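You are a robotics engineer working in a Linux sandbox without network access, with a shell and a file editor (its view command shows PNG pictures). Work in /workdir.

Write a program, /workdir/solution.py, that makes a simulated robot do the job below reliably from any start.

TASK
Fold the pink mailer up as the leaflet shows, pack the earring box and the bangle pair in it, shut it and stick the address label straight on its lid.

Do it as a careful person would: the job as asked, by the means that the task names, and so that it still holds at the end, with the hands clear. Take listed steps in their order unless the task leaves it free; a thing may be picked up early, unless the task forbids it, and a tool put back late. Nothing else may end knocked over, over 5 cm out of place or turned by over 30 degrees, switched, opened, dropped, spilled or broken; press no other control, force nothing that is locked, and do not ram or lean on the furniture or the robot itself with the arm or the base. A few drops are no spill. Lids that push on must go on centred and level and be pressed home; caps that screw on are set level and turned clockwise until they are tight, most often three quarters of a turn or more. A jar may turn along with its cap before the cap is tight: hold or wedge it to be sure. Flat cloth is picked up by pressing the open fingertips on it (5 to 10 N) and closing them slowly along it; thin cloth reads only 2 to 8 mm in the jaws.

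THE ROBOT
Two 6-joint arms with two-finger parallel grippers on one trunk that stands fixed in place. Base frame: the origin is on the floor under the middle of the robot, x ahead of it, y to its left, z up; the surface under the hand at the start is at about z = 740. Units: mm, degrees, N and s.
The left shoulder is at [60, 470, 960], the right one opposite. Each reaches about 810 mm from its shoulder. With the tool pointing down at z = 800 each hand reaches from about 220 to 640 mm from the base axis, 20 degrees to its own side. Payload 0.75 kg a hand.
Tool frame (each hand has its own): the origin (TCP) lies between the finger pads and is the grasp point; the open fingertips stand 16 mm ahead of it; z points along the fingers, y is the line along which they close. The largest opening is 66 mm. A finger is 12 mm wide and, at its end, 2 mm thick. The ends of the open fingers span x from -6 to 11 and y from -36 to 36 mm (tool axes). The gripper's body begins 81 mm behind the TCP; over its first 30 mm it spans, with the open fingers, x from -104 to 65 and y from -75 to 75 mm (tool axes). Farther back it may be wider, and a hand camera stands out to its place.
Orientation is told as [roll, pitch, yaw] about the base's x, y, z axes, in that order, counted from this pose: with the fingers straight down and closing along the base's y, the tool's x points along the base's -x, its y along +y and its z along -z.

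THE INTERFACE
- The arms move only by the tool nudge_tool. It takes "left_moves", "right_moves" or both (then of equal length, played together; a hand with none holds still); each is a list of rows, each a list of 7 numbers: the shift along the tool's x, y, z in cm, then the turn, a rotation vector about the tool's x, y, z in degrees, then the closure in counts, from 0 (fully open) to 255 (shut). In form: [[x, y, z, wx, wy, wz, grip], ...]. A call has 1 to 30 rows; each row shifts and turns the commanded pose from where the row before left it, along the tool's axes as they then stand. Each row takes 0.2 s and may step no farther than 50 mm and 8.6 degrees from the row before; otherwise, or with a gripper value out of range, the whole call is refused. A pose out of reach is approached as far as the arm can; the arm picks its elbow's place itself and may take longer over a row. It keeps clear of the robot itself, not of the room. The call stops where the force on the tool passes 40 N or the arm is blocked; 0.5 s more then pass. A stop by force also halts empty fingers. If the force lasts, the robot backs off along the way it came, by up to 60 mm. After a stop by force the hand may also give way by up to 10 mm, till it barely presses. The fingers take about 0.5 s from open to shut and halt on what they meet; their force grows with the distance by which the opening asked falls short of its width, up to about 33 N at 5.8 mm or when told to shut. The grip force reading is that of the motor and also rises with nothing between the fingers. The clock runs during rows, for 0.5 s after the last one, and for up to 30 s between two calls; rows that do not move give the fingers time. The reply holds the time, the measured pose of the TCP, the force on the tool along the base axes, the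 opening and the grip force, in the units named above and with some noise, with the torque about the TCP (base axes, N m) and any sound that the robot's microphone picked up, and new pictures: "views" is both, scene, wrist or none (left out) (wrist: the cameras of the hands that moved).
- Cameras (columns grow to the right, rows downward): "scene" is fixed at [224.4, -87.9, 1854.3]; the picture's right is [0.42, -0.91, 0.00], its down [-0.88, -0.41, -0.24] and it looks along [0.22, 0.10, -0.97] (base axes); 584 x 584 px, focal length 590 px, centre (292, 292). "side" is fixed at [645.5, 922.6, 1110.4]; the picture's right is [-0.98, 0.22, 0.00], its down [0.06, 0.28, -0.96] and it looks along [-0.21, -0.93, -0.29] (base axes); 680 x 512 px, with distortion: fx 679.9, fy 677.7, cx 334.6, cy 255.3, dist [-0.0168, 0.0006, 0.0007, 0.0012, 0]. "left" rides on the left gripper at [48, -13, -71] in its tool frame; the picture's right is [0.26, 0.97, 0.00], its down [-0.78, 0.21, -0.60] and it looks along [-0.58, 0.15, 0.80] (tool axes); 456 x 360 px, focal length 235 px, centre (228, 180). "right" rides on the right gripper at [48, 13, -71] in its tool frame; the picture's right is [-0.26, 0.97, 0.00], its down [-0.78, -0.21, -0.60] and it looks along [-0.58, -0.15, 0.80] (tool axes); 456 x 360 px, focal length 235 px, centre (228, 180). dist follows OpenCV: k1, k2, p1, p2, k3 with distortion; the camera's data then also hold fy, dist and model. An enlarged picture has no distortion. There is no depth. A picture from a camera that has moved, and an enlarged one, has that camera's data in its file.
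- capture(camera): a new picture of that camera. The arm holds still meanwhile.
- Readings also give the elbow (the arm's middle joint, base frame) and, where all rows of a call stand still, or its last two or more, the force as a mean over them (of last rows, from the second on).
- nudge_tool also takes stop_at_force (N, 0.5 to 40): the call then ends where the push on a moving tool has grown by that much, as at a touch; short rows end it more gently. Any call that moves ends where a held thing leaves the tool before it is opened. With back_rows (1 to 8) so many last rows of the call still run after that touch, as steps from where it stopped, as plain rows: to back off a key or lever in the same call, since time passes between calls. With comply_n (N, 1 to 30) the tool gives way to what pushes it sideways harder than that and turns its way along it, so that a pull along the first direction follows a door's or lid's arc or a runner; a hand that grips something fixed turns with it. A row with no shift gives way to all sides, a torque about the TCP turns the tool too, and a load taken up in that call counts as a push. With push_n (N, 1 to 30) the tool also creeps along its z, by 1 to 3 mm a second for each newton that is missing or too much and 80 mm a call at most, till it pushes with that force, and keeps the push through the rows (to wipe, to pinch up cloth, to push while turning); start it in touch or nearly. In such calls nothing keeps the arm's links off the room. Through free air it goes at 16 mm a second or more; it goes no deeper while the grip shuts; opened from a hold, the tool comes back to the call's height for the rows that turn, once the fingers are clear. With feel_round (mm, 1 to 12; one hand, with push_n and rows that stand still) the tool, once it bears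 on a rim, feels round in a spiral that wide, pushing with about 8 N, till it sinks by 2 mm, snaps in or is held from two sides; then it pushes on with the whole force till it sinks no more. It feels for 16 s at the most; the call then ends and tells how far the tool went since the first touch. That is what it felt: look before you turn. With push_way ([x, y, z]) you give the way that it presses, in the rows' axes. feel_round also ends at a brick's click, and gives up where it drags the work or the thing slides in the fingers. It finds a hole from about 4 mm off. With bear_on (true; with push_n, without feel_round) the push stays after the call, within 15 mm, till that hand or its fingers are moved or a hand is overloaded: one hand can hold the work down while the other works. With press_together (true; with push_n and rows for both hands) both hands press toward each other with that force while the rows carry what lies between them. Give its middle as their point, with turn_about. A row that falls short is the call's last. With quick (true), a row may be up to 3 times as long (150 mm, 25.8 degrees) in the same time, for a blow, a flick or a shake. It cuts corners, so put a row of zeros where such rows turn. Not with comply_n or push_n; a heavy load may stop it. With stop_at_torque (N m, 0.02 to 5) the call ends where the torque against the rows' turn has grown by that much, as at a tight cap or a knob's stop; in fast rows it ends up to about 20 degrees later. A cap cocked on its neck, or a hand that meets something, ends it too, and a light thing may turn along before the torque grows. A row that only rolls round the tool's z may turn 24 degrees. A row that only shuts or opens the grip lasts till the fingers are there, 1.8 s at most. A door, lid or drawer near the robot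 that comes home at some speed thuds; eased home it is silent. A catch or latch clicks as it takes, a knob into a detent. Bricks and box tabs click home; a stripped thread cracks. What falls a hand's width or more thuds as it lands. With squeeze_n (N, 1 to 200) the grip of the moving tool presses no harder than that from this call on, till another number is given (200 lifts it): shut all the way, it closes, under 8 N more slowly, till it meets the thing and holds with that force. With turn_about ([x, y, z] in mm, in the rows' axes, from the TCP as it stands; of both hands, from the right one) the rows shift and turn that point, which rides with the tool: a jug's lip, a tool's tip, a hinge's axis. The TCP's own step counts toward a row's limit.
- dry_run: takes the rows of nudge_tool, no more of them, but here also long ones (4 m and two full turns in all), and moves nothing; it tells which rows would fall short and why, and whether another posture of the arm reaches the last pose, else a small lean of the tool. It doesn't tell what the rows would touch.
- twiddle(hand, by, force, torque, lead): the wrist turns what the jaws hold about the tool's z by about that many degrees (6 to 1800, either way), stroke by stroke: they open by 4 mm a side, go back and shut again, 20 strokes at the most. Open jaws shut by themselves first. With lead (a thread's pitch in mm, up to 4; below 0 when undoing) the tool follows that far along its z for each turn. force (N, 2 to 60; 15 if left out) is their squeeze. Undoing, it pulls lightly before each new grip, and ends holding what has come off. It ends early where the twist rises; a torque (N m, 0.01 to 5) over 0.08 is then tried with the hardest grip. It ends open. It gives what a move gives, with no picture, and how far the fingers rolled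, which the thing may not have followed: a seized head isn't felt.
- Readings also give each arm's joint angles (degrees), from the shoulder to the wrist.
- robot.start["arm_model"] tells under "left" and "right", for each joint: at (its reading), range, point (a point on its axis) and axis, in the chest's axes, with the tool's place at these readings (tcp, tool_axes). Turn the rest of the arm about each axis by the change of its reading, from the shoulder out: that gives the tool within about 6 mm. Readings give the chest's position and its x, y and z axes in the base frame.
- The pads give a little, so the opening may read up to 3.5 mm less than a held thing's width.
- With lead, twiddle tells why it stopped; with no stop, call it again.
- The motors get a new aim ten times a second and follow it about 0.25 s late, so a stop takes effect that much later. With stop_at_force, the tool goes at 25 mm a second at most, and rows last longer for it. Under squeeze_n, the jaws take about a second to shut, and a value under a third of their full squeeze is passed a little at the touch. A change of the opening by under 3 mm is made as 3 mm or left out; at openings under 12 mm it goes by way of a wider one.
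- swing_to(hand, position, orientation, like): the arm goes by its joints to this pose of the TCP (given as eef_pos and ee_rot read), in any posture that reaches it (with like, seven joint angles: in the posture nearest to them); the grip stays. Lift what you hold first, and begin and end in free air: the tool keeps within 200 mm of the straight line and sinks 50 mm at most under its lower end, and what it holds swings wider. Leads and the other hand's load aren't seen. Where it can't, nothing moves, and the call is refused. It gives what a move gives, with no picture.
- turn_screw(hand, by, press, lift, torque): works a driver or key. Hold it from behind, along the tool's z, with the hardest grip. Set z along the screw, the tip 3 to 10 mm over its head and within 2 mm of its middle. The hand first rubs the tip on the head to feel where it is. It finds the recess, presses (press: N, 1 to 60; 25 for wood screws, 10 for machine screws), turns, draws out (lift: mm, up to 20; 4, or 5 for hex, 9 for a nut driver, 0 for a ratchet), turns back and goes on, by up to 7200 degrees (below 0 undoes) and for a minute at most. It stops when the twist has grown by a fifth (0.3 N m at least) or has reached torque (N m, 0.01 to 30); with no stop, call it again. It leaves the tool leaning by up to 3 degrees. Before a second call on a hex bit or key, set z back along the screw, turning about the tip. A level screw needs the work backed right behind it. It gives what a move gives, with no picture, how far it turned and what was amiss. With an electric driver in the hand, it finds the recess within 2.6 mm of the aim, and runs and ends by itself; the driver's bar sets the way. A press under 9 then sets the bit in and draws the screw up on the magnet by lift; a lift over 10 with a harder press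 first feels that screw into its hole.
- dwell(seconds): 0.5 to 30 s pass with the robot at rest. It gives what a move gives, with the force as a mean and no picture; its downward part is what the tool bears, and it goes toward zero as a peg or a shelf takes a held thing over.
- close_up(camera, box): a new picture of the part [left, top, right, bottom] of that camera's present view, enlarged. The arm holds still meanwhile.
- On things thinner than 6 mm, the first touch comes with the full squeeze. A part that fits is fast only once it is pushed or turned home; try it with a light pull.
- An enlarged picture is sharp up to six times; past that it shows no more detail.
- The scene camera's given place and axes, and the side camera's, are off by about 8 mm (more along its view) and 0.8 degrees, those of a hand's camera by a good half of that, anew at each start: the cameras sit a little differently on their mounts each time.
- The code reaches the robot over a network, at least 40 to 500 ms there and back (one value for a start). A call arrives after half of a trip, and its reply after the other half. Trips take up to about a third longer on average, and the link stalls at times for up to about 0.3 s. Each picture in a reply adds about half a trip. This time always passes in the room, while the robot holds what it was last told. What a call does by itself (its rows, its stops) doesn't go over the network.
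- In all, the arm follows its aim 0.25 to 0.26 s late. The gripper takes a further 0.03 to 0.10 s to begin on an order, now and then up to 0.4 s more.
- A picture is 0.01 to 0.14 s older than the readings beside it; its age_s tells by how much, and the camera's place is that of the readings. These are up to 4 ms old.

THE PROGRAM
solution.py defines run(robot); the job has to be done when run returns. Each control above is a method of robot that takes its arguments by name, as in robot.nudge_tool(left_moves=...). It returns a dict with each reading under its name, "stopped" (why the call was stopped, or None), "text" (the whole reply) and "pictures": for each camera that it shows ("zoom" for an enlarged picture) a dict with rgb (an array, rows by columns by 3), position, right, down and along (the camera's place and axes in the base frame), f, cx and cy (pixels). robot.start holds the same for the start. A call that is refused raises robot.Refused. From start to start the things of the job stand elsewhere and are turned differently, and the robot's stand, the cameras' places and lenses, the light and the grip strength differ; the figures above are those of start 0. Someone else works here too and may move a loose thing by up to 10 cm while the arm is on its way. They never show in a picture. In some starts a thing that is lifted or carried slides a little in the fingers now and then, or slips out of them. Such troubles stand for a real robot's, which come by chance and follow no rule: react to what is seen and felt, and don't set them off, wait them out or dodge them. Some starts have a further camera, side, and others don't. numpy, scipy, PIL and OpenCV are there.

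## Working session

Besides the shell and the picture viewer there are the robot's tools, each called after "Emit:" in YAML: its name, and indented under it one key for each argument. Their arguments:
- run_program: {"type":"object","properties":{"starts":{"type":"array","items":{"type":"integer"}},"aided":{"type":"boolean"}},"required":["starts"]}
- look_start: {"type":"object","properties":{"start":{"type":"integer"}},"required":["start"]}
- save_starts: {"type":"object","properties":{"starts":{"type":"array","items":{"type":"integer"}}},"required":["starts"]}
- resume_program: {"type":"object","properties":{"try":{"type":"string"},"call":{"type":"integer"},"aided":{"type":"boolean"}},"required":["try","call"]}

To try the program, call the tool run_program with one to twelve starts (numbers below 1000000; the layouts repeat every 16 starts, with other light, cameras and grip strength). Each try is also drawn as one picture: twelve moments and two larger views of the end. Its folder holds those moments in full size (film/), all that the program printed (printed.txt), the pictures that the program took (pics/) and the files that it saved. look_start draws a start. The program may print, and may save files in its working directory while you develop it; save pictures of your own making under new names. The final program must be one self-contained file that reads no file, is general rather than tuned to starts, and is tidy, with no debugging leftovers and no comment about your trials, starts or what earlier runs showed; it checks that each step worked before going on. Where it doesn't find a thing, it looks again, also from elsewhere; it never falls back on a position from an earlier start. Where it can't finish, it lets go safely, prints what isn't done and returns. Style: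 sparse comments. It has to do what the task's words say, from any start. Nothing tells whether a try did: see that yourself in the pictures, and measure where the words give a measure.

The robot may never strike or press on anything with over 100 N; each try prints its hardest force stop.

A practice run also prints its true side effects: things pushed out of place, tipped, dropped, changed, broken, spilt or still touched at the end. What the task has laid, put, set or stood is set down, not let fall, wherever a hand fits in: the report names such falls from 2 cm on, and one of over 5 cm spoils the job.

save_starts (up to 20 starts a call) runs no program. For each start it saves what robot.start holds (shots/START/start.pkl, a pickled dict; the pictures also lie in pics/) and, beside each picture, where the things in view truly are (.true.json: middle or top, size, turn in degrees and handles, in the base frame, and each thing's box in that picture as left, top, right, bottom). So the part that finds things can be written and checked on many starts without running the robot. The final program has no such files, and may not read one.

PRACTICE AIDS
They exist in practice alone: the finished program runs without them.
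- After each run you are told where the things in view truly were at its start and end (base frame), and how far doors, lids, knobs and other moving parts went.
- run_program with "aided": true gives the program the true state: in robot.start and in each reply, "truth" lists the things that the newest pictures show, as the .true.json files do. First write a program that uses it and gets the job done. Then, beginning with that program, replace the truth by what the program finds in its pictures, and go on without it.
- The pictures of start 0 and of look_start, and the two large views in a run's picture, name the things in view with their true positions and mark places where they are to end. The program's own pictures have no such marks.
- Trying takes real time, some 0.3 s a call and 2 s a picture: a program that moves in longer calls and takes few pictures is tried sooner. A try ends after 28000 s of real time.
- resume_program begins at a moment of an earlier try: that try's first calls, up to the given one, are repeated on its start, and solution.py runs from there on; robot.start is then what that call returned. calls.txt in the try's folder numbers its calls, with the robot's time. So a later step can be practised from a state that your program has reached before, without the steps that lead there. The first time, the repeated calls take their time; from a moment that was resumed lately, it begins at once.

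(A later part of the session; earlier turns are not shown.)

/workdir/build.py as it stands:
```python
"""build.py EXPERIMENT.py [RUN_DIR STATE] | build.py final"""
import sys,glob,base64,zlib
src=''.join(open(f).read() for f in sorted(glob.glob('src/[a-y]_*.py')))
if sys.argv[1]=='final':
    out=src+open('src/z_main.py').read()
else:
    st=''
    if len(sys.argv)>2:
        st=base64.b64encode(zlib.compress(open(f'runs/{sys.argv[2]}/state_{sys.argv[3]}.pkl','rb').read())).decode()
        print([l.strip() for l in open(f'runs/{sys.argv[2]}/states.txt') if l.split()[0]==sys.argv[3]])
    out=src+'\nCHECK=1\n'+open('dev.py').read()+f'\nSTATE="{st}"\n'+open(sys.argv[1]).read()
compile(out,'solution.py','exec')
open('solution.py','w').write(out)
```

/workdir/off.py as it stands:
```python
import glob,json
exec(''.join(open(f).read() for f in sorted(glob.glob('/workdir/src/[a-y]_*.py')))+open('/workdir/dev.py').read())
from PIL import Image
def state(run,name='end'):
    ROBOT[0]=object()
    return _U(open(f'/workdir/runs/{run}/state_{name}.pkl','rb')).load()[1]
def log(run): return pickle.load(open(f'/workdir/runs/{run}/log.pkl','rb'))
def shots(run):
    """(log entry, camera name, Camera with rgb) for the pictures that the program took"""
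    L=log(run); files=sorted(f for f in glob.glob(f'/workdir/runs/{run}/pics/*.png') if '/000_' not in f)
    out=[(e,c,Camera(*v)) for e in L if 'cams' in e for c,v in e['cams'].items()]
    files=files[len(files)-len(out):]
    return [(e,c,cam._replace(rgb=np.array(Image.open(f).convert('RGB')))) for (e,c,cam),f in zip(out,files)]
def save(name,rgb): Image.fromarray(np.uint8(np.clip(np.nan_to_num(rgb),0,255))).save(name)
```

```bash
cd /workdir; ls; ls src x runs; wc -l src/*.py x/h.py dev.py geo.py off.py build.py
```

```text
a.png
build.py
dev.py
geo.py
kin.py
lay.py
lib0.py
mont.py
off.py
old
pics
rect.py
runs
shots
show.sh
solution.py
src
start0
t1.py
t2.py
t3.py
t4.py
t5.py
t6.py
t7.py
t_find.py
vis0.py
x
runs:
002_start0
003_start3
004_start1
004_start10
005_start1
005_start10
005_start3
005_start6
006_start10
006_start3
007_start3
008_start3
009_start3
010_start3
011_start3
012_start3
013_start3
014_start3
015_start3
016_start3
017_start3
018_start3
019_start3
020_start3
021_start3
022_start3
023_start10
024_start3
025_start3
026_start3
027_start3

src:
a_core.py
b_mailer.py
c_job.py

x:
_.py
e1.py
e10.py
e11.py
e12.py
e13.py
e14.py
e15.py
e2.py
e3.py
e4.py
e5.py
e6.py
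e7.py
e8.py
e9.py
h.py
  327 src/a_core.py
  214 src/b_mailer.py
   45 src/c_job.py
   99 x/h.py
  183 dev.py
   43 geo.py
   14 off.py
   13 build.py
  938 total
```

```bash
cd /workdir; cat src/a_core.py
```

```text
"""Fold the pink mailer, pack it, shut it and label it."""
from collections import namedtuple

import cv2
import numpy as np
from scipy.optimize import least_squares
from scipy.spatial.transform import Rotation

TABLE = 740.0
CARD = 2.9
TIP = np.array([3.5, 0.0, 16.0])
OPEN = 66.0
X, Y, Z = np.eye(3)

Pose = namedtuple("Pose", "p R gap")


class Trouble(Exception):
    """A step that could not be done."""


def turn(vector):
    return Rotation.from_rotvec(np.array(vector, float), degrees=True).as_matrix()


def turn_of(matrix):
    return Rotation.from_matrix(matrix).as_rotvec(degrees=True)


def spin(axis, degrees):
    c, s = cosd(degrees), sind(degrees)
    x, y, z = axis
    cross = np.array([[0, -z, y], [z, 0, -x], [-y, x, 0]])
    return c * np.eye(3) + s * cross + (1 - c) * np.outer(axis, axis)


def cosd(degrees):
    return np.cos(np.radians(degrees))


def sind(degrees):
    return np.sin(np.radians(degrees))


def atand(y, x):
    return np.degrees(np.arctan2(y, x))


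def wrap(degrees, period=360):
    return (degrees + period / 2) % period - period / 2


def norm(v):
    return float(np.linalg.norm(v))


def unit(v):
    return np.asarray(v, float) / norm(v)


def axes(z, x):
    """Tool axes with the fingers along z and the tool's x as near to x as can be."""
    z = unit(z)
    x = unit(np.asarray(x, float) - z * np.dot(x, z))
    return np.column_stack([x, np.cross(z, x), z])


DOWN = axes(-Z, -X)


def blend(a, b, t):
    return Pose(a.p + t * (b.p - a.p), a.R @ turn(t * turn_of(a.R.T @ b.R)), a.gap + t * (b.gap - a.gap))


def shifted(pose, by):
    return pose._replace(p=pose.p + by)


# ---------------------------------------------------------------- the arms

class Arm:
    """Kinematics, calibration and friction of one arm. Poses are those of the fingertips' middle."""

    LOW = np.array([-175, -104, 2, -175, -105, -175])
    HIGH = np.array([175, 70, 178, 175, 126, 175])
    SOFT = np.array([0.65, 0.25, 0.27, 0.6, 0.5, 4.5])
    UPPER, FORE, HAND = np.array([60.0, 0, 300]), 300.0, 199.75

    def __init__(self, name, start):
        self.name = name
        self.side = 1 if name == "left" else -1
        self.shoulder = np.array(start["arm_model"][name]["point"][1]) + np.round(start["chest position"])
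        self.offset = np.zeros(6)
        self.give = np.array([0, 0.108, 0.12, 0.8, 0.5, 0] if self.side > 0 else [0, 0.131, 0.06, 0.8, 0.85, 0])
        self.read(start)
        p, R = self.forward(self.q)
        camera = Camera.of(start["pictures"][name])
        self.mount = R.T @ camera.R, R.T @ (camera.p - p)
        self.restart(self.q)

    def chain(self, q):
        """TCP, tool axes, and each joint's point and axis."""
        R = spin(Z, -self.side * q[0])
        hinge = R[:, 1]
        R = R @ spin(Y, q[1])
        elbow = self.shoulder + R @ self.UPPER
        R = R @ spin(Y, q[2])
        fore = R[:, 2]
        wrist = elbow + self.FORE * fore
        R = R @ spin(Z, -self.side * q[3])
        pitch = R[:, 1]
        R = R @ spin(Y, q[4]) @ spin(Z, -self.side * q[5])
        points = np.array([self.shoulder, self.shoulder, elbow, wrist, wrist, wrist])
        ways = np.array([-self.side * Z, hinge, hinge, -self.side * fore, pitch, -self.side * R[:, 2]])
        return wrist + self.HAND * R[:, 2], R, points, ways

    def forward(self, q):
        return self.chain(q)[:2]

    def solve(self, p, R, near):
        """Joint angles for a pose of the TCP, on the wrist's branch nearest to `near`."""
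        d = p - self.HAND * R[:, 2] - self.shoulder
        upper, reach = norm(self.UPPER), norm(d)
        if not 60 < reach < upper + self.FORE - 2:
            raise Trouble(f"out of the {self.name} arm's reach")
        kink = atand(self.UPPER[0], self.UPPER[2])
        bend = np.degrees(np.arccos((reach ** 2 - upper ** 2 - self.FORE ** 2) / (2 * upper * self.FORE)))
        lift = atand(np.hypot(d[0], d[1]), d[2]) - atand(self.FORE * sind(bend), upper + self.FORE * cosd(bend))
        arm = [-self.side * atand(d[1], d[0]), lift - kink, bend + kink]
        W = (spin(Z, -self.side * arm[0]) @ spin(Y, arm[1] + arm[2])).T @ R
        roll, twist = -self.side * atand(W[1, 2], W[0, 2]), -self.side * atand(W[2, 1], -W[2, 0])
        pitch = atand(np.hypot(W[0, 2], W[1, 2]), W[2, 2])
        both = [np.array(arm + [wrap(roll + k), pitch * (-1 if k else 1), wrap(twist + k)]) for k in (0, 180)]
        return min(both, key=lambda q: norm(q - near))

    def joints(self, pose, near=None):
        """The readings at which the fingertips truly stand at a pose."""
        near = self.q_goal if near is None else near
        q = self.solve(pose.p - pose.R @ TIP, pose.R, near + self.offset) - self.offset
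        if (q < self.LOW + 2.5).any() or (q > self.HIGH - 2.5).any():
            raise Trouble(f"beyond the {self.name} arm's joint limits")
        return q

    def pose_at(self, q, gap):
        p, R = self.forward(q + self.offset)
        return Pose(p + R @ TIP, R, gap)

    def read(self, reply):
        R = Rotation.from_euler("xyz", reply[self.name + "_ee_rot"], degrees=True).as_matrix() @ DOWN
        rough = np.delete(reply[self.name + "_joint angles"], 2)
        fine = self.solve(np.array(reply[self.name + "_eef_pos"]), R, rough)
        self.q = (rough + fine) / 2 if abs(fine - rough).max() < 1 else rough
        self.width = reply[self.name + "_width"]
        self.force = np.array(reply[self.name + "_contact_force"])

    @property
    def here(self):
        return self.pose_at(self.q, self.width)

    @property
    def miss(self):
        return self.here.p - self.goal.p

    def restart(self, q_aim):
        self.aim = self.forward(q_aim)
        self.q_goal = self.q.copy()
        self.goal = self.pose_at(self.q, self.width)
        self.lean = np.zeros(6)
        self.trim = np.zeros(6)

    def weight(self, q):
        """Each joint's torque from the arm's own weight, N m."""
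        _, R, points, ways = self.chain(q)
        shoulder, elbow, wrist = points[1:4]
        fore = (wrist - elbow) / self.FORE
        parts = [(0.8, shoulder + 0.72 * (elbow - shoulder), 1), (0.79, elbow + 106 * fore, 2),
                 (0.32, elbow + 251 * fore, 3), (0.41, wrist + 47 * R[:, 2], 4), (0.7, wrist + R @ [-20, 0, 111], 5)]
        torque = np.zeros(6)
        for mass, centre, last in parts:
            lever = centre - points
            torque[:last + 1] += (9.81e-3 * mass * (ways[:, 1] * lever[:, 0] - ways[:, 0] * lever[:, 1]))[:last + 1]
        return torque

    def command(self, q):
        """The motors' aim that brings the joints to q against weight and friction."""
        self.lean = np.clip(self.lean + (q - self.q_goal) / 0.12, -1, 1)
        self.q_goal = q
        load = self.weight(q)
        friction = np.array([0.29, 0.25 + 0.046 * abs(load[1]), 0.4, 0.15, 0.12, 0.24])
        return np.clip(q - self.give * load + self.lean * friction + self.trim, self.LOW + 0.5, self.HIGH - 0.5)

    def pressing(self, pose, force):
        """The pose to aim at for the fingertips to stay at `pose` and push with this force."""
        q = self.joints(pose)
        *_, points, ways = self.chain(q + self.offset)
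        torque = (ways * np.cross((pose.p - points) / 1000, force)).sum(1)
        return self.pose_at(q + self.SOFT * torque, pose.gap)

    def row(self, q, gap):
        p, R = self.forward(self.command(q))
        old_p, old_R = self.aim
        self.aim = p, R
        grip = int(round(255 * (1 - np.clip(gap, 0, OPEN) / OPEN)))
        return (old_R.T @ (p - old_p) / 10).tolist() + turn_of(old_R.T @ R).tolist() + [grip]

    def correct(self):
        """Take what the joints still lack into the next command."""
        lack = self.q_goal - self.q
        for j in np.flatnonzero(abs(lack) > [0.06, 0.06, 0.08, 0.15, 0.15, 0.3]):
            self.trim[j] = np.clip(self.trim[j] + 0.8 * lack[j], -1.2, 1.2)
            self.lean[j] = np.sign(lack[j])

    def camera(self, picture):
        p, R = self.forward(self.q + self.offset)
        return Camera.of(picture)._replace(R=R @ self.mount[0], p=p + R @ self.mount[1])


class Camera(namedtuple("Camera", "R p f centre rgb")):
    @classmethod
    def of(cls, picture):
        u, _, v = np.linalg.svd(np.column_stack([picture["right"], picture["down"], picture["along"]]))
        return cls(u @ v, np.array(picture["position"], float), picture["f"],
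                   np.array([picture["cx"], picture["cy"]]), picture["rgb"])

    def project(self, points):
        d = (points - self.p) @ self.R
        return self.centre + self.f * d[..., :2] / np.maximum(d[..., 2:], 1)

    def cast(self, pixels, z):
        """Where the rays through these pixels meet the level plane at z."""
        d = (np.asarray(pixels, float) - self.centre) / self.f
        d = np.concatenate([d, np.ones_like(d[..., :1])], -1) @ self.R.T
        return self.p + d * (z - self.p[2]) / d[..., 2:]

    def moved(self, x):
        return self._replace(R=turn(x[3:6]) @ self.R, p=self.p + x[:3])


class Rig:
    """Both arms and the cameras."""

    def __init__(self, robot):
        self.robot = robot
        self.left, self.right = self.arms = Arm("left", robot.start), Arm("right", robot.start)
        self.scene = Camera.of(robot.start["pictures"]["scene"])
        self.heard = ""

    def call(self, name, **arguments):
        reply = getattr(self.robot, name)(**arguments)
        self.heard += reply["text"]
        if "left_eef_pos" in reply:
            for arm in self.arms:
                arm.read(reply)
        return reply

    def swing(self, arm, pose, near=None):
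        """Go to a pose through free air; this also makes the arm's aim known again."""
        q = arm.joints(pose, arm.q if near is None else near)
        p, R = arm.forward(q)
        angles = Rotation.from_matrix(R @ DOWN).as_euler("xyz", degrees=True)
        self.call("swing_to", hand=arm.name, position=p.tolist(), orientation=angles.tolist(),
                  like=np.insert(q, 2, 0).tolist())
        arm.restart(q)
        arm.goal, arm.q_goal = pose._replace(gap=arm.goal.gap), q

    def play(self, tracks, **options):
        """Run lists of (joints, gap), one entry for each row."""
        count = max(map(len, tracks.values()))
        for first in range(0, count, 30):
            rows = {}
            for arm, track in tracks.items():
                part = [track[min(i, len(track) - 1)] for i in range(first, min(first + 30, count))]
                rows[arm.name + "_moves"] = [arm.row(q, gap) for q, gap in part]
                arm.goal = arm.pose_at(*part[-1])
            reply = self.call("nudge_tool", views="none", **rows, **options)
            if reply["stopped"] or "out of reach" in reply["text"]:
                for arm in tracks:
                    gap = arm.goal.gap
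                    arm.restart(arm.q - arm.give * arm.weight(arm.q))
                    arm.goal = arm.goal._replace(gap=gap)
                raise Trouble(f"the arm was stopped: {reply['stopped']}")

    def move(self, ways, step=5.0, rest=0, by_joints=False, **options):
        """Lead each arm through its poses, `step` mm a row; the arms pass their n-th poses together."""
        ways = {arm: [arm.goal] + ([way] if isinstance(way, Pose) else list(way)) for arm, way in ways.items()}
        tracks = {arm: [(arm.q_goal, arm.goal.gap)] for arm in ways}
        for k in range(1, max(map(len, ways.values()))):
            legs = {arm: (way[min(k - 1, len(way) - 1)], way[min(k, len(way) - 1)]) for arm, way in ways.items()}
            ends = {arm: (tracks[arm][-1][0], arm.joints(b, tracks[arm][-1][0])) for arm, (a, b) in legs.items()}
            pace = min(1.5 + step / 3, 6.5)
            count = max(max(norm(b.p - a.p) / step, norm(turn_of(a.R.T @ b.R)) / pace,
                            abs(ends[arm][1] - ends[arm][0]).max() / (1.2 * pace), abs(b.gap - a.gap) / (3 * step))
                        for arm, (a, b) in legs.items())
            count = max(1, int(np.ceil(count - 0.05)))
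            for arm, (a, b) in legs.items():
                for t in np.arange(1, count + 1) / count:
                    pose = blend(a, b, t)
                    q = ends[arm][0] * (1 - t) + ends[arm][1] * t if by_joints else arm.joints(pose, tracks[arm][-1][0])
                    tracks[arm].append((q, pose.gap))
        self.play({arm: track[1:] + track[-1:] * rest for arm, track in tracks.items()}, **options)

    def settle(self, *arms, within=0.8, tries=3):
        """Work off what friction leaves between the fingertips and their goal, in free air."""
        for _ in range(tries):
            off = [arm for arm in arms if norm(arm.miss) > within]
            if not off:
                break
            for arm in off:
                arm.correct()
            self.play({arm: [(arm.q_goal, arm.goal.gap)] * 2 for arm in off})

    def look(self, arm):
        self.play({arm: [(arm.q_goal, arm.goal.gap)]})
        return arm.camera(self.call("capture", camera=arm.name)["pictures"][arm.name])

    def overview(self, points=None):
        """A picture of the scene camera, enlarged to take in these points."""
        if points is None:
            picture = self.call("capture", camera="scene")["pictures"]["scene"]
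        else:
            pixels = self.scene.project(np.asarray(points))
            size = np.array(self.scene.rgb.shape[1::-1])
            half = np.clip(np.ptp(pixels, axis=0).max() / 2, size.min() / 12, size.min() / 2)
            middle = np.clip((pixels.min(0) + pixels.max(0)) / 2, half, size - half)
            box = [int(v) for v in np.r_[middle - half, middle + half]]
            picture = self.call("close_up", camera="scene", box=box)["pictures"]["zoom"]
        return Camera.of(picture)._replace(R=self.scene.R, p=self.scene.p)
```

```bash
cd /workdir; cat src/b_mailer.py src/c_job.py
```

```text
# ---------------------------------------------------------------- the mailer's shape

def both_halves(half):
    return half + [(-x, y) for x, y in half[::-1]]


def blank_panels():
    """Each panel's parent, a point and the way of its crease, and its outline on the flat blank.

    The mailer's own axes: x to its right, y to its back, z up from the table under the floor's middle.
    """
    ear = [(80, 54.5), (122.8, 54.5), (126.9, 58.6), (126.9, 96.4), (102, 110.7), (80, 112.2)]
    wing = [(72.4, 116.8), (80.8, 117.6), (89.5, 121.3), (98.7, 127), (107.9, 135.5), (116.6, 145.7),
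            (125.6, 158.8), (125.6, 188.3), (72.4, 207.2)]
    panels = {
        "floor": (None, (0, 0), X, both_halves([(83.3, -51.5), (83.3, 51.5)])),
        "front": ("floor", (0, -51.5), -X,
                  both_halves([(0.01, -103.5), (7.6, -106.6), (10.7, -114.2), (80, -114.2), (80, -51.5)])),
        "back": ("floor", (0, 51.5), X, both_halves([(80, 51.5), (80, 114.6)])),
        "lid": ("back", (0, 114.6), X, both_halves([(72.4, 114.6), (72.4, 214.3)])),
        "tuck": ("lid", (0, 214.3), X,
                 both_halves([(67.2, 214.3), (67.2, 248.5), (65.5, 257), (61.2, 264), (54.3, 268.5), (44.6, 270.7)])),
    }
    for s in (1, -1):
        sided = {
            "outer": ("floor", 83.3, [(83.3, -51.5), (89, -52.8), (146.2, -52.8), (146.2, 52.8), (89, 52.8), (83.3, 51.5)]),
            "top": (("outer", s), 146.2, [(146.2, -48.7), (153.2, -48.7), (153.2, 48.7), (146.2, 48.7)]),
            "inner": (("top", s), 153.2, [(153.2, -48.7), (213.2, -45.8), (213.2, -10.2), (216, -8.5), (216, 8.5),
                                          (213.2, 10.2), (213.2, 45.8), (153.2, 48.7)]),
            "front ear": ("front", 80, [(x, -y) for x, y in ear[::-1]]),
            "back ear": ("back", 80, ear),
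            "wing": ("lid", 72.4, wing),
        }
        for name, (parent, crease, outline) in sided.items():
            panels[name, s] = (parent, (s * crease, 0), -s * Y, [(s * x, y) for x, y in outline[::s]])
    return {name: (parent, np.array([*point, CARD / 2]), way, np.array(outline, float))
            for name, (parent, point, way, outline) in panels.items()}


PANELS = blank_panels()
SLOTS = [np.array([(x - 2.3, -10.8), (x - 2.3, 10.8), (x + 2.3, 10.8), (x + 2.3, -10.8)]) for x in (76.5, -76.5)]


class Mailer:
    """Where the mailer stands and how far each crease is folded."""

    def __init__(self, x, y, yaw, folds=None):
        self.x, self.y, self.yaw = x, y, yaw
        self.folds = dict.fromkeys(PANELS, 0.0) | (folds or {})

    @property
    def R(self):
        return spin(Z, self.yaw)

    def at(self, points):
        return np.asarray(points, float) @ self.R.T + [self.x, self.y, TABLE]

    def own(self, points):
        return (np.asarray(points, float) - [self.x, self.y, TABLE]) @ self.R

    def frames(self):
        """For each panel, the turn and shift that take the flat blank's points to the base frame."""
        found = {None: (self.R, self.at([0, 0, 0]))}
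        for name, (parent, point, way, _) in PANELS.items():
            R, p = found[parent]
            fold = spin(way, self.folds[name])
            found[name] = R @ fold, p + R @ (point - fold @ point)
        return found


def flat_cells():
    """The blank as a picture of 1 mm cells; cell [i, j] lies at x = j - 230, y = i - 130."""
    cells = np.zeros((420, 460), np.uint8)
    for *_, outline in PANELS.values():
        cv2.fillPoly(cells, [np.int32(np.round((outline + [230, 130]) * 16))], 1, shift=4)
    return cells


def flat_edges(spacing=4.0):
    """Points along the flat blank's cut edges, on its upper face, and the edges' ways."""
    cells = cv2.morphologyEx(flat_cells(), cv2.MORPH_CLOSE, np.ones((5, 5), np.uint8))
    points, ways = [], []
    for outline, hole in [(panel[3], False) for panel in PANELS.values()] + [(slot, True) for slot in SLOTS]:
        for a, b in zip(outline, np.roll(outline, -1, 0)):
            count = int(norm(b - a) / spacing)
            for t in (np.arange(count) + 0.5) / count:
                way, point = unit(b - a), a + t * (b - a)
                j, i = np.round(point + 3 * np.array([way[1], -way[0]]) + [230, 130]).astype(int)
                if hole or not cells[i, j]:
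                    points.append([*point, CARD])
                    ways.append([*way, 0])
    return np.array(points), np.array(ways)


FLAT_POINTS, FLAT_WAYS = flat_edges()


# ---------------------------------------------------------------- seeing the flat blank

def sample(image, pixels, outside=np.nan):
    pixels = np.clip(pixels - 0.5, -9, 9999).astype(np.float32)
    return cv2.remap(image, pixels[..., 0], pixels[..., 1], cv2.INTER_LINEAR,
                     borderMode=cv2.BORDER_CONSTANT, borderValue=[outside] * 3)


def smooth(rgb, sigma=0.7):
    return cv2.GaussianBlur(rgb.astype(np.float32), (0, 0), sigma)


def magenta(rgb):
    """How far each pixel leans to pink rather than to wood, whatever its brightness."""
    r, g, b = np.moveaxis(np.log(smooth(rgb) + 12), -1, 0)
    return r + b - 2 * g


def from_above(camera, image, z, corner, shape, scale):
    """The picture laid out on the level plane at z; cell [i, j] lies at corner + scale * (j, i)."""
    j, i = np.meshgrid(np.arange(shape[1]), np.arange(shape[0]))
    points = np.dstack([corner[0] + scale * j, corner[1] + scale * i, np.full(shape, z)])
    return sample(image, camera.project(points))


def find_blank(camera):
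    """The flat blank in a picture of the whole table, or None."""
    corner, scale, reach = np.array([-220.0, -780.0]), 4.0, 72
    rgb = from_above(camera, camera.rgb.astype(np.float32), TABLE + CARD, corner, (390, 300), scale)
    lit = np.nan_to_num(rgb).max(2) > 95
    pink = np.where(lit, np.clip((magenta(np.nan_to_num(rgb)) - 0.05) / 0.12, -1, 1), 0).astype(np.float32)
    cells = flat_cells()
    rim = cv2.dilate(cells, np.ones((29, 29), np.uint8)) - cells
    shape = np.float32(cells - 1.5 * rim)
    j, i = np.meshgrid(*[scale * np.arange(-reach, reach + 1)] * 2)
    best = (-np.inf,)
    for yaw in range(0, 360, 3):
        own = np.dstack([i * sind(yaw) + j * cosd(yaw) + 230.5, i * cosd(yaw) - j * sind(yaw) + 130.5])
        _, score, _, place = cv2.minMaxLoc(cv2.matchTemplate(pink, sample(shape, own, 0), cv2.TM_CCORR))
        best = max(best, (score * scale ** 2 / cells.sum(), yaw, place))
    score, yaw, place = best
    return Mailer(*(corner + scale * (np.array(place) + reach)), wrap(yaw)) if score > 0.3 else None


def pink_image(rgb):
    """Pinkness for finding edges, with gaps where the dark robot is in the way."""
    image = smooth(rgb) @ np.float32([1, -2, 1])
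    dark = cv2.morphologyEx(np.uint8(rgb.max(2) < 75), cv2.MORPH_OPEN, np.ones((5, 5)))
    image[cv2.dilate(dark, np.ones((5, 5))) > 0] = np.nan
    return image


def seek_edges(camera, image, points, ways, reach, least=18):
    """For each point of an outline, the nearby pixel where the image falls off outward, and the way out."""
    pixels = camera.project(points)
    along = camera.project(points + 0.2 * ways) - pixels
    out = np.column_stack([-along[:, 1], along[:, 0]]) / np.maximum(np.hypot(*along.T), 1e-9)[:, None]
    steps = np.arange(-reach - 1.5, reach + 1.6, 0.25)
    values = sample(image, pixels[:, None] + out[:, None] * steps[:, None])
    fall, steps = np.nan_to_num(values[:, :-8] - values[:, 8:]), steps[4:-4]
    at, most = fall.argmax(1), fall.max(1)
    share = np.clip(fall - 0.6 * most[:, None], 0, None) * (abs(steps - steps[at, None]) < 2)
    offset = share @ steps / np.maximum(share.sum(1), 1e-9)
    return pixels + out * offset[:, None], out, (most > least) & (at > 0) & (at < len(steps) - 1)


def locate_camera(camera, mailer, reaches, doubt=(30, 6)):
    """The camera's pose that fits the flat blank's outline, and how many of its points fit."""
    image, points, ways = pink_image(camera.rgb), mailer.at(FLAT_POINTS), FLAT_WAYS @ mailer.R.T
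    doubt, x = np.repeat(doubt, 3), np.zeros(6)
    for reach in reaches:
        targets, out, ok = seek_edges(camera.moved(x), image, points, ways, reach)

        def misses(x):
            return np.r_[((camera.moved(x).project(points) - targets) * out).sum(1)[ok], 0.3 * x / doubt]

        fit = least_squares(misses, x, loss="cauchy", f_scale=max(0.4, reach / 6))
        x = fit.x
    return camera.moved(x), int((abs(fit.fun[:-6]) < 0.6).sum())


def locate_hand_camera(camera, mailer):
    tries = [locate_camera(camera.moved(np.r_[0, 0, 0, lean]), mailer, (25, 18, 12, 8, 5, 3))
             for lean in (0 * X, 3.5 * X, -3.5 * X, 3.5 * Y, -3.5 * Y, 4 * Z, -4 * Z)]
    return locate_camera(max(tries, key=lambda t: t[1])[0], mailer, (3, 2))


def calibrate(arms, mailer, sights):
    """Fit the joints' offsets, the cameras' mounts and the blank's place to (arm, joints, camera) sights."""
    doubt = np.r_[np.tile([0.8, 0.6, 0.6, 2.5, 1.5, 3, 5, 5, 5, 0.3, 0.3, 0.3], len(arms)), 20, 20, 4]

    def unpack(y):
        x = y * doubt
        found = {arm: (v[:6], (turn(v[9:]) @ arm.mount[0], arm.mount[1] + v[6:9]))
                 for arm, v in zip(arms, x[:-3].reshape(-1, 12))}
        return found, Mailer(mailer.x + x[-3], mailer.y + x[-2], mailer.yaw + x[-1])

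    def misses(y):
        found, placed = unpack(y)
        rest = []
        for arm, q, camera in sights:
            offset, mount = found[arm]
            p, R = arm.forward(q + offset)
            rest += [(placed.at(mailer.own(camera.p)) - p - R @ mount[1]) / 0.5,
                     turn_of(placed.R @ mailer.R.T @ camera.R @ (R @ mount[0]).T) / 0.12]
        return np.concatenate(rest + [y])

    fit = least_squares(misses, least_squares(misses, np.zeros(len(doubt))).x, loss="soft_l1", f_scale=2)
    found, placed = unpack(fit.x)
    if np.median(abs(fit.fun[:-len(doubt)])) > 2:
        raise Trouble("the hands' pictures of the blank do not agree")
    for arm, (offset, mount) in found.items():
        arm.offset, arm.mount = offset, mount
        arm.goal = arm.pose_at(arm.q_goal, arm.goal.gap)
    return placed


# ---------------------------------------------------------------- the job

class Job:
    def __init__(self, rig):
        self.rig = rig
        self.left, self.right = rig.arms
        self.mailer = None

    def pose(self, point, z, x, gap=0.0):
        """A pose told in the mailer's own axes."""
        return Pose(self.mailer.at(point), self.mailer.R @ axes(z, x), gap)

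    def parked(self, arm, gap=OPEN):
        return Pose(np.array([330.0, 400 * arm.side, 960]), DOWN, gap)

    def survey(self):
        """Find the blank, and calibrate the arms and cameras on it."""
        rig = self.rig
        for arm in rig.arms:
            rig.swing(arm, self.parked(arm))
        scene = rig.overview()
        self.mailer = find_blank(scene)
        if self.mailer is None:
            raise Trouble("the flat mailer is not to be seen")
        sights = []
        for arm in rig.arms:
            s = arm.side
            for roll, pitch, yaw, height in [(0, 0, 0, 160), (30, 0, 60, 130), (0, 0, 60, 150), (0, -25, 0, 140),
                                             (0, 0, -60, 150), (30, 0, -30, 130), (40, 0, 0, 110)]:
                R = Rotation.from_euler("xyz", [-s * roll, pitch, -s * yaw], degrees=True).as_matrix() @ DOWN
                gaze = R @ arm.mount[0][:, 2]
                p = self.mailer.at([0, 25, height]) - 0.45 * height * (gaze / -gaze[2] + Z)
                try:
                    rig.move({arm: Pose(p, R, OPEN)}, step=25, by_joints=True)
                except Trouble:
                    continue
                camera, count = locate_hand_camera(rig.look(arm), self.mailer)
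                if count > 60:
                    sights.append((arm, arm.q, camera))
            rig.move({arm: self.parked(arm)}, step=25, by_joints=True)
        self.sights = sights
        self.mailer = calibrate(rig.arms, self.mailer, sights)
        rig.scene = locate_camera(scene, self.mailer, (16, 12, 8, 5, 3, 2), (8, 0.8))[0]
```

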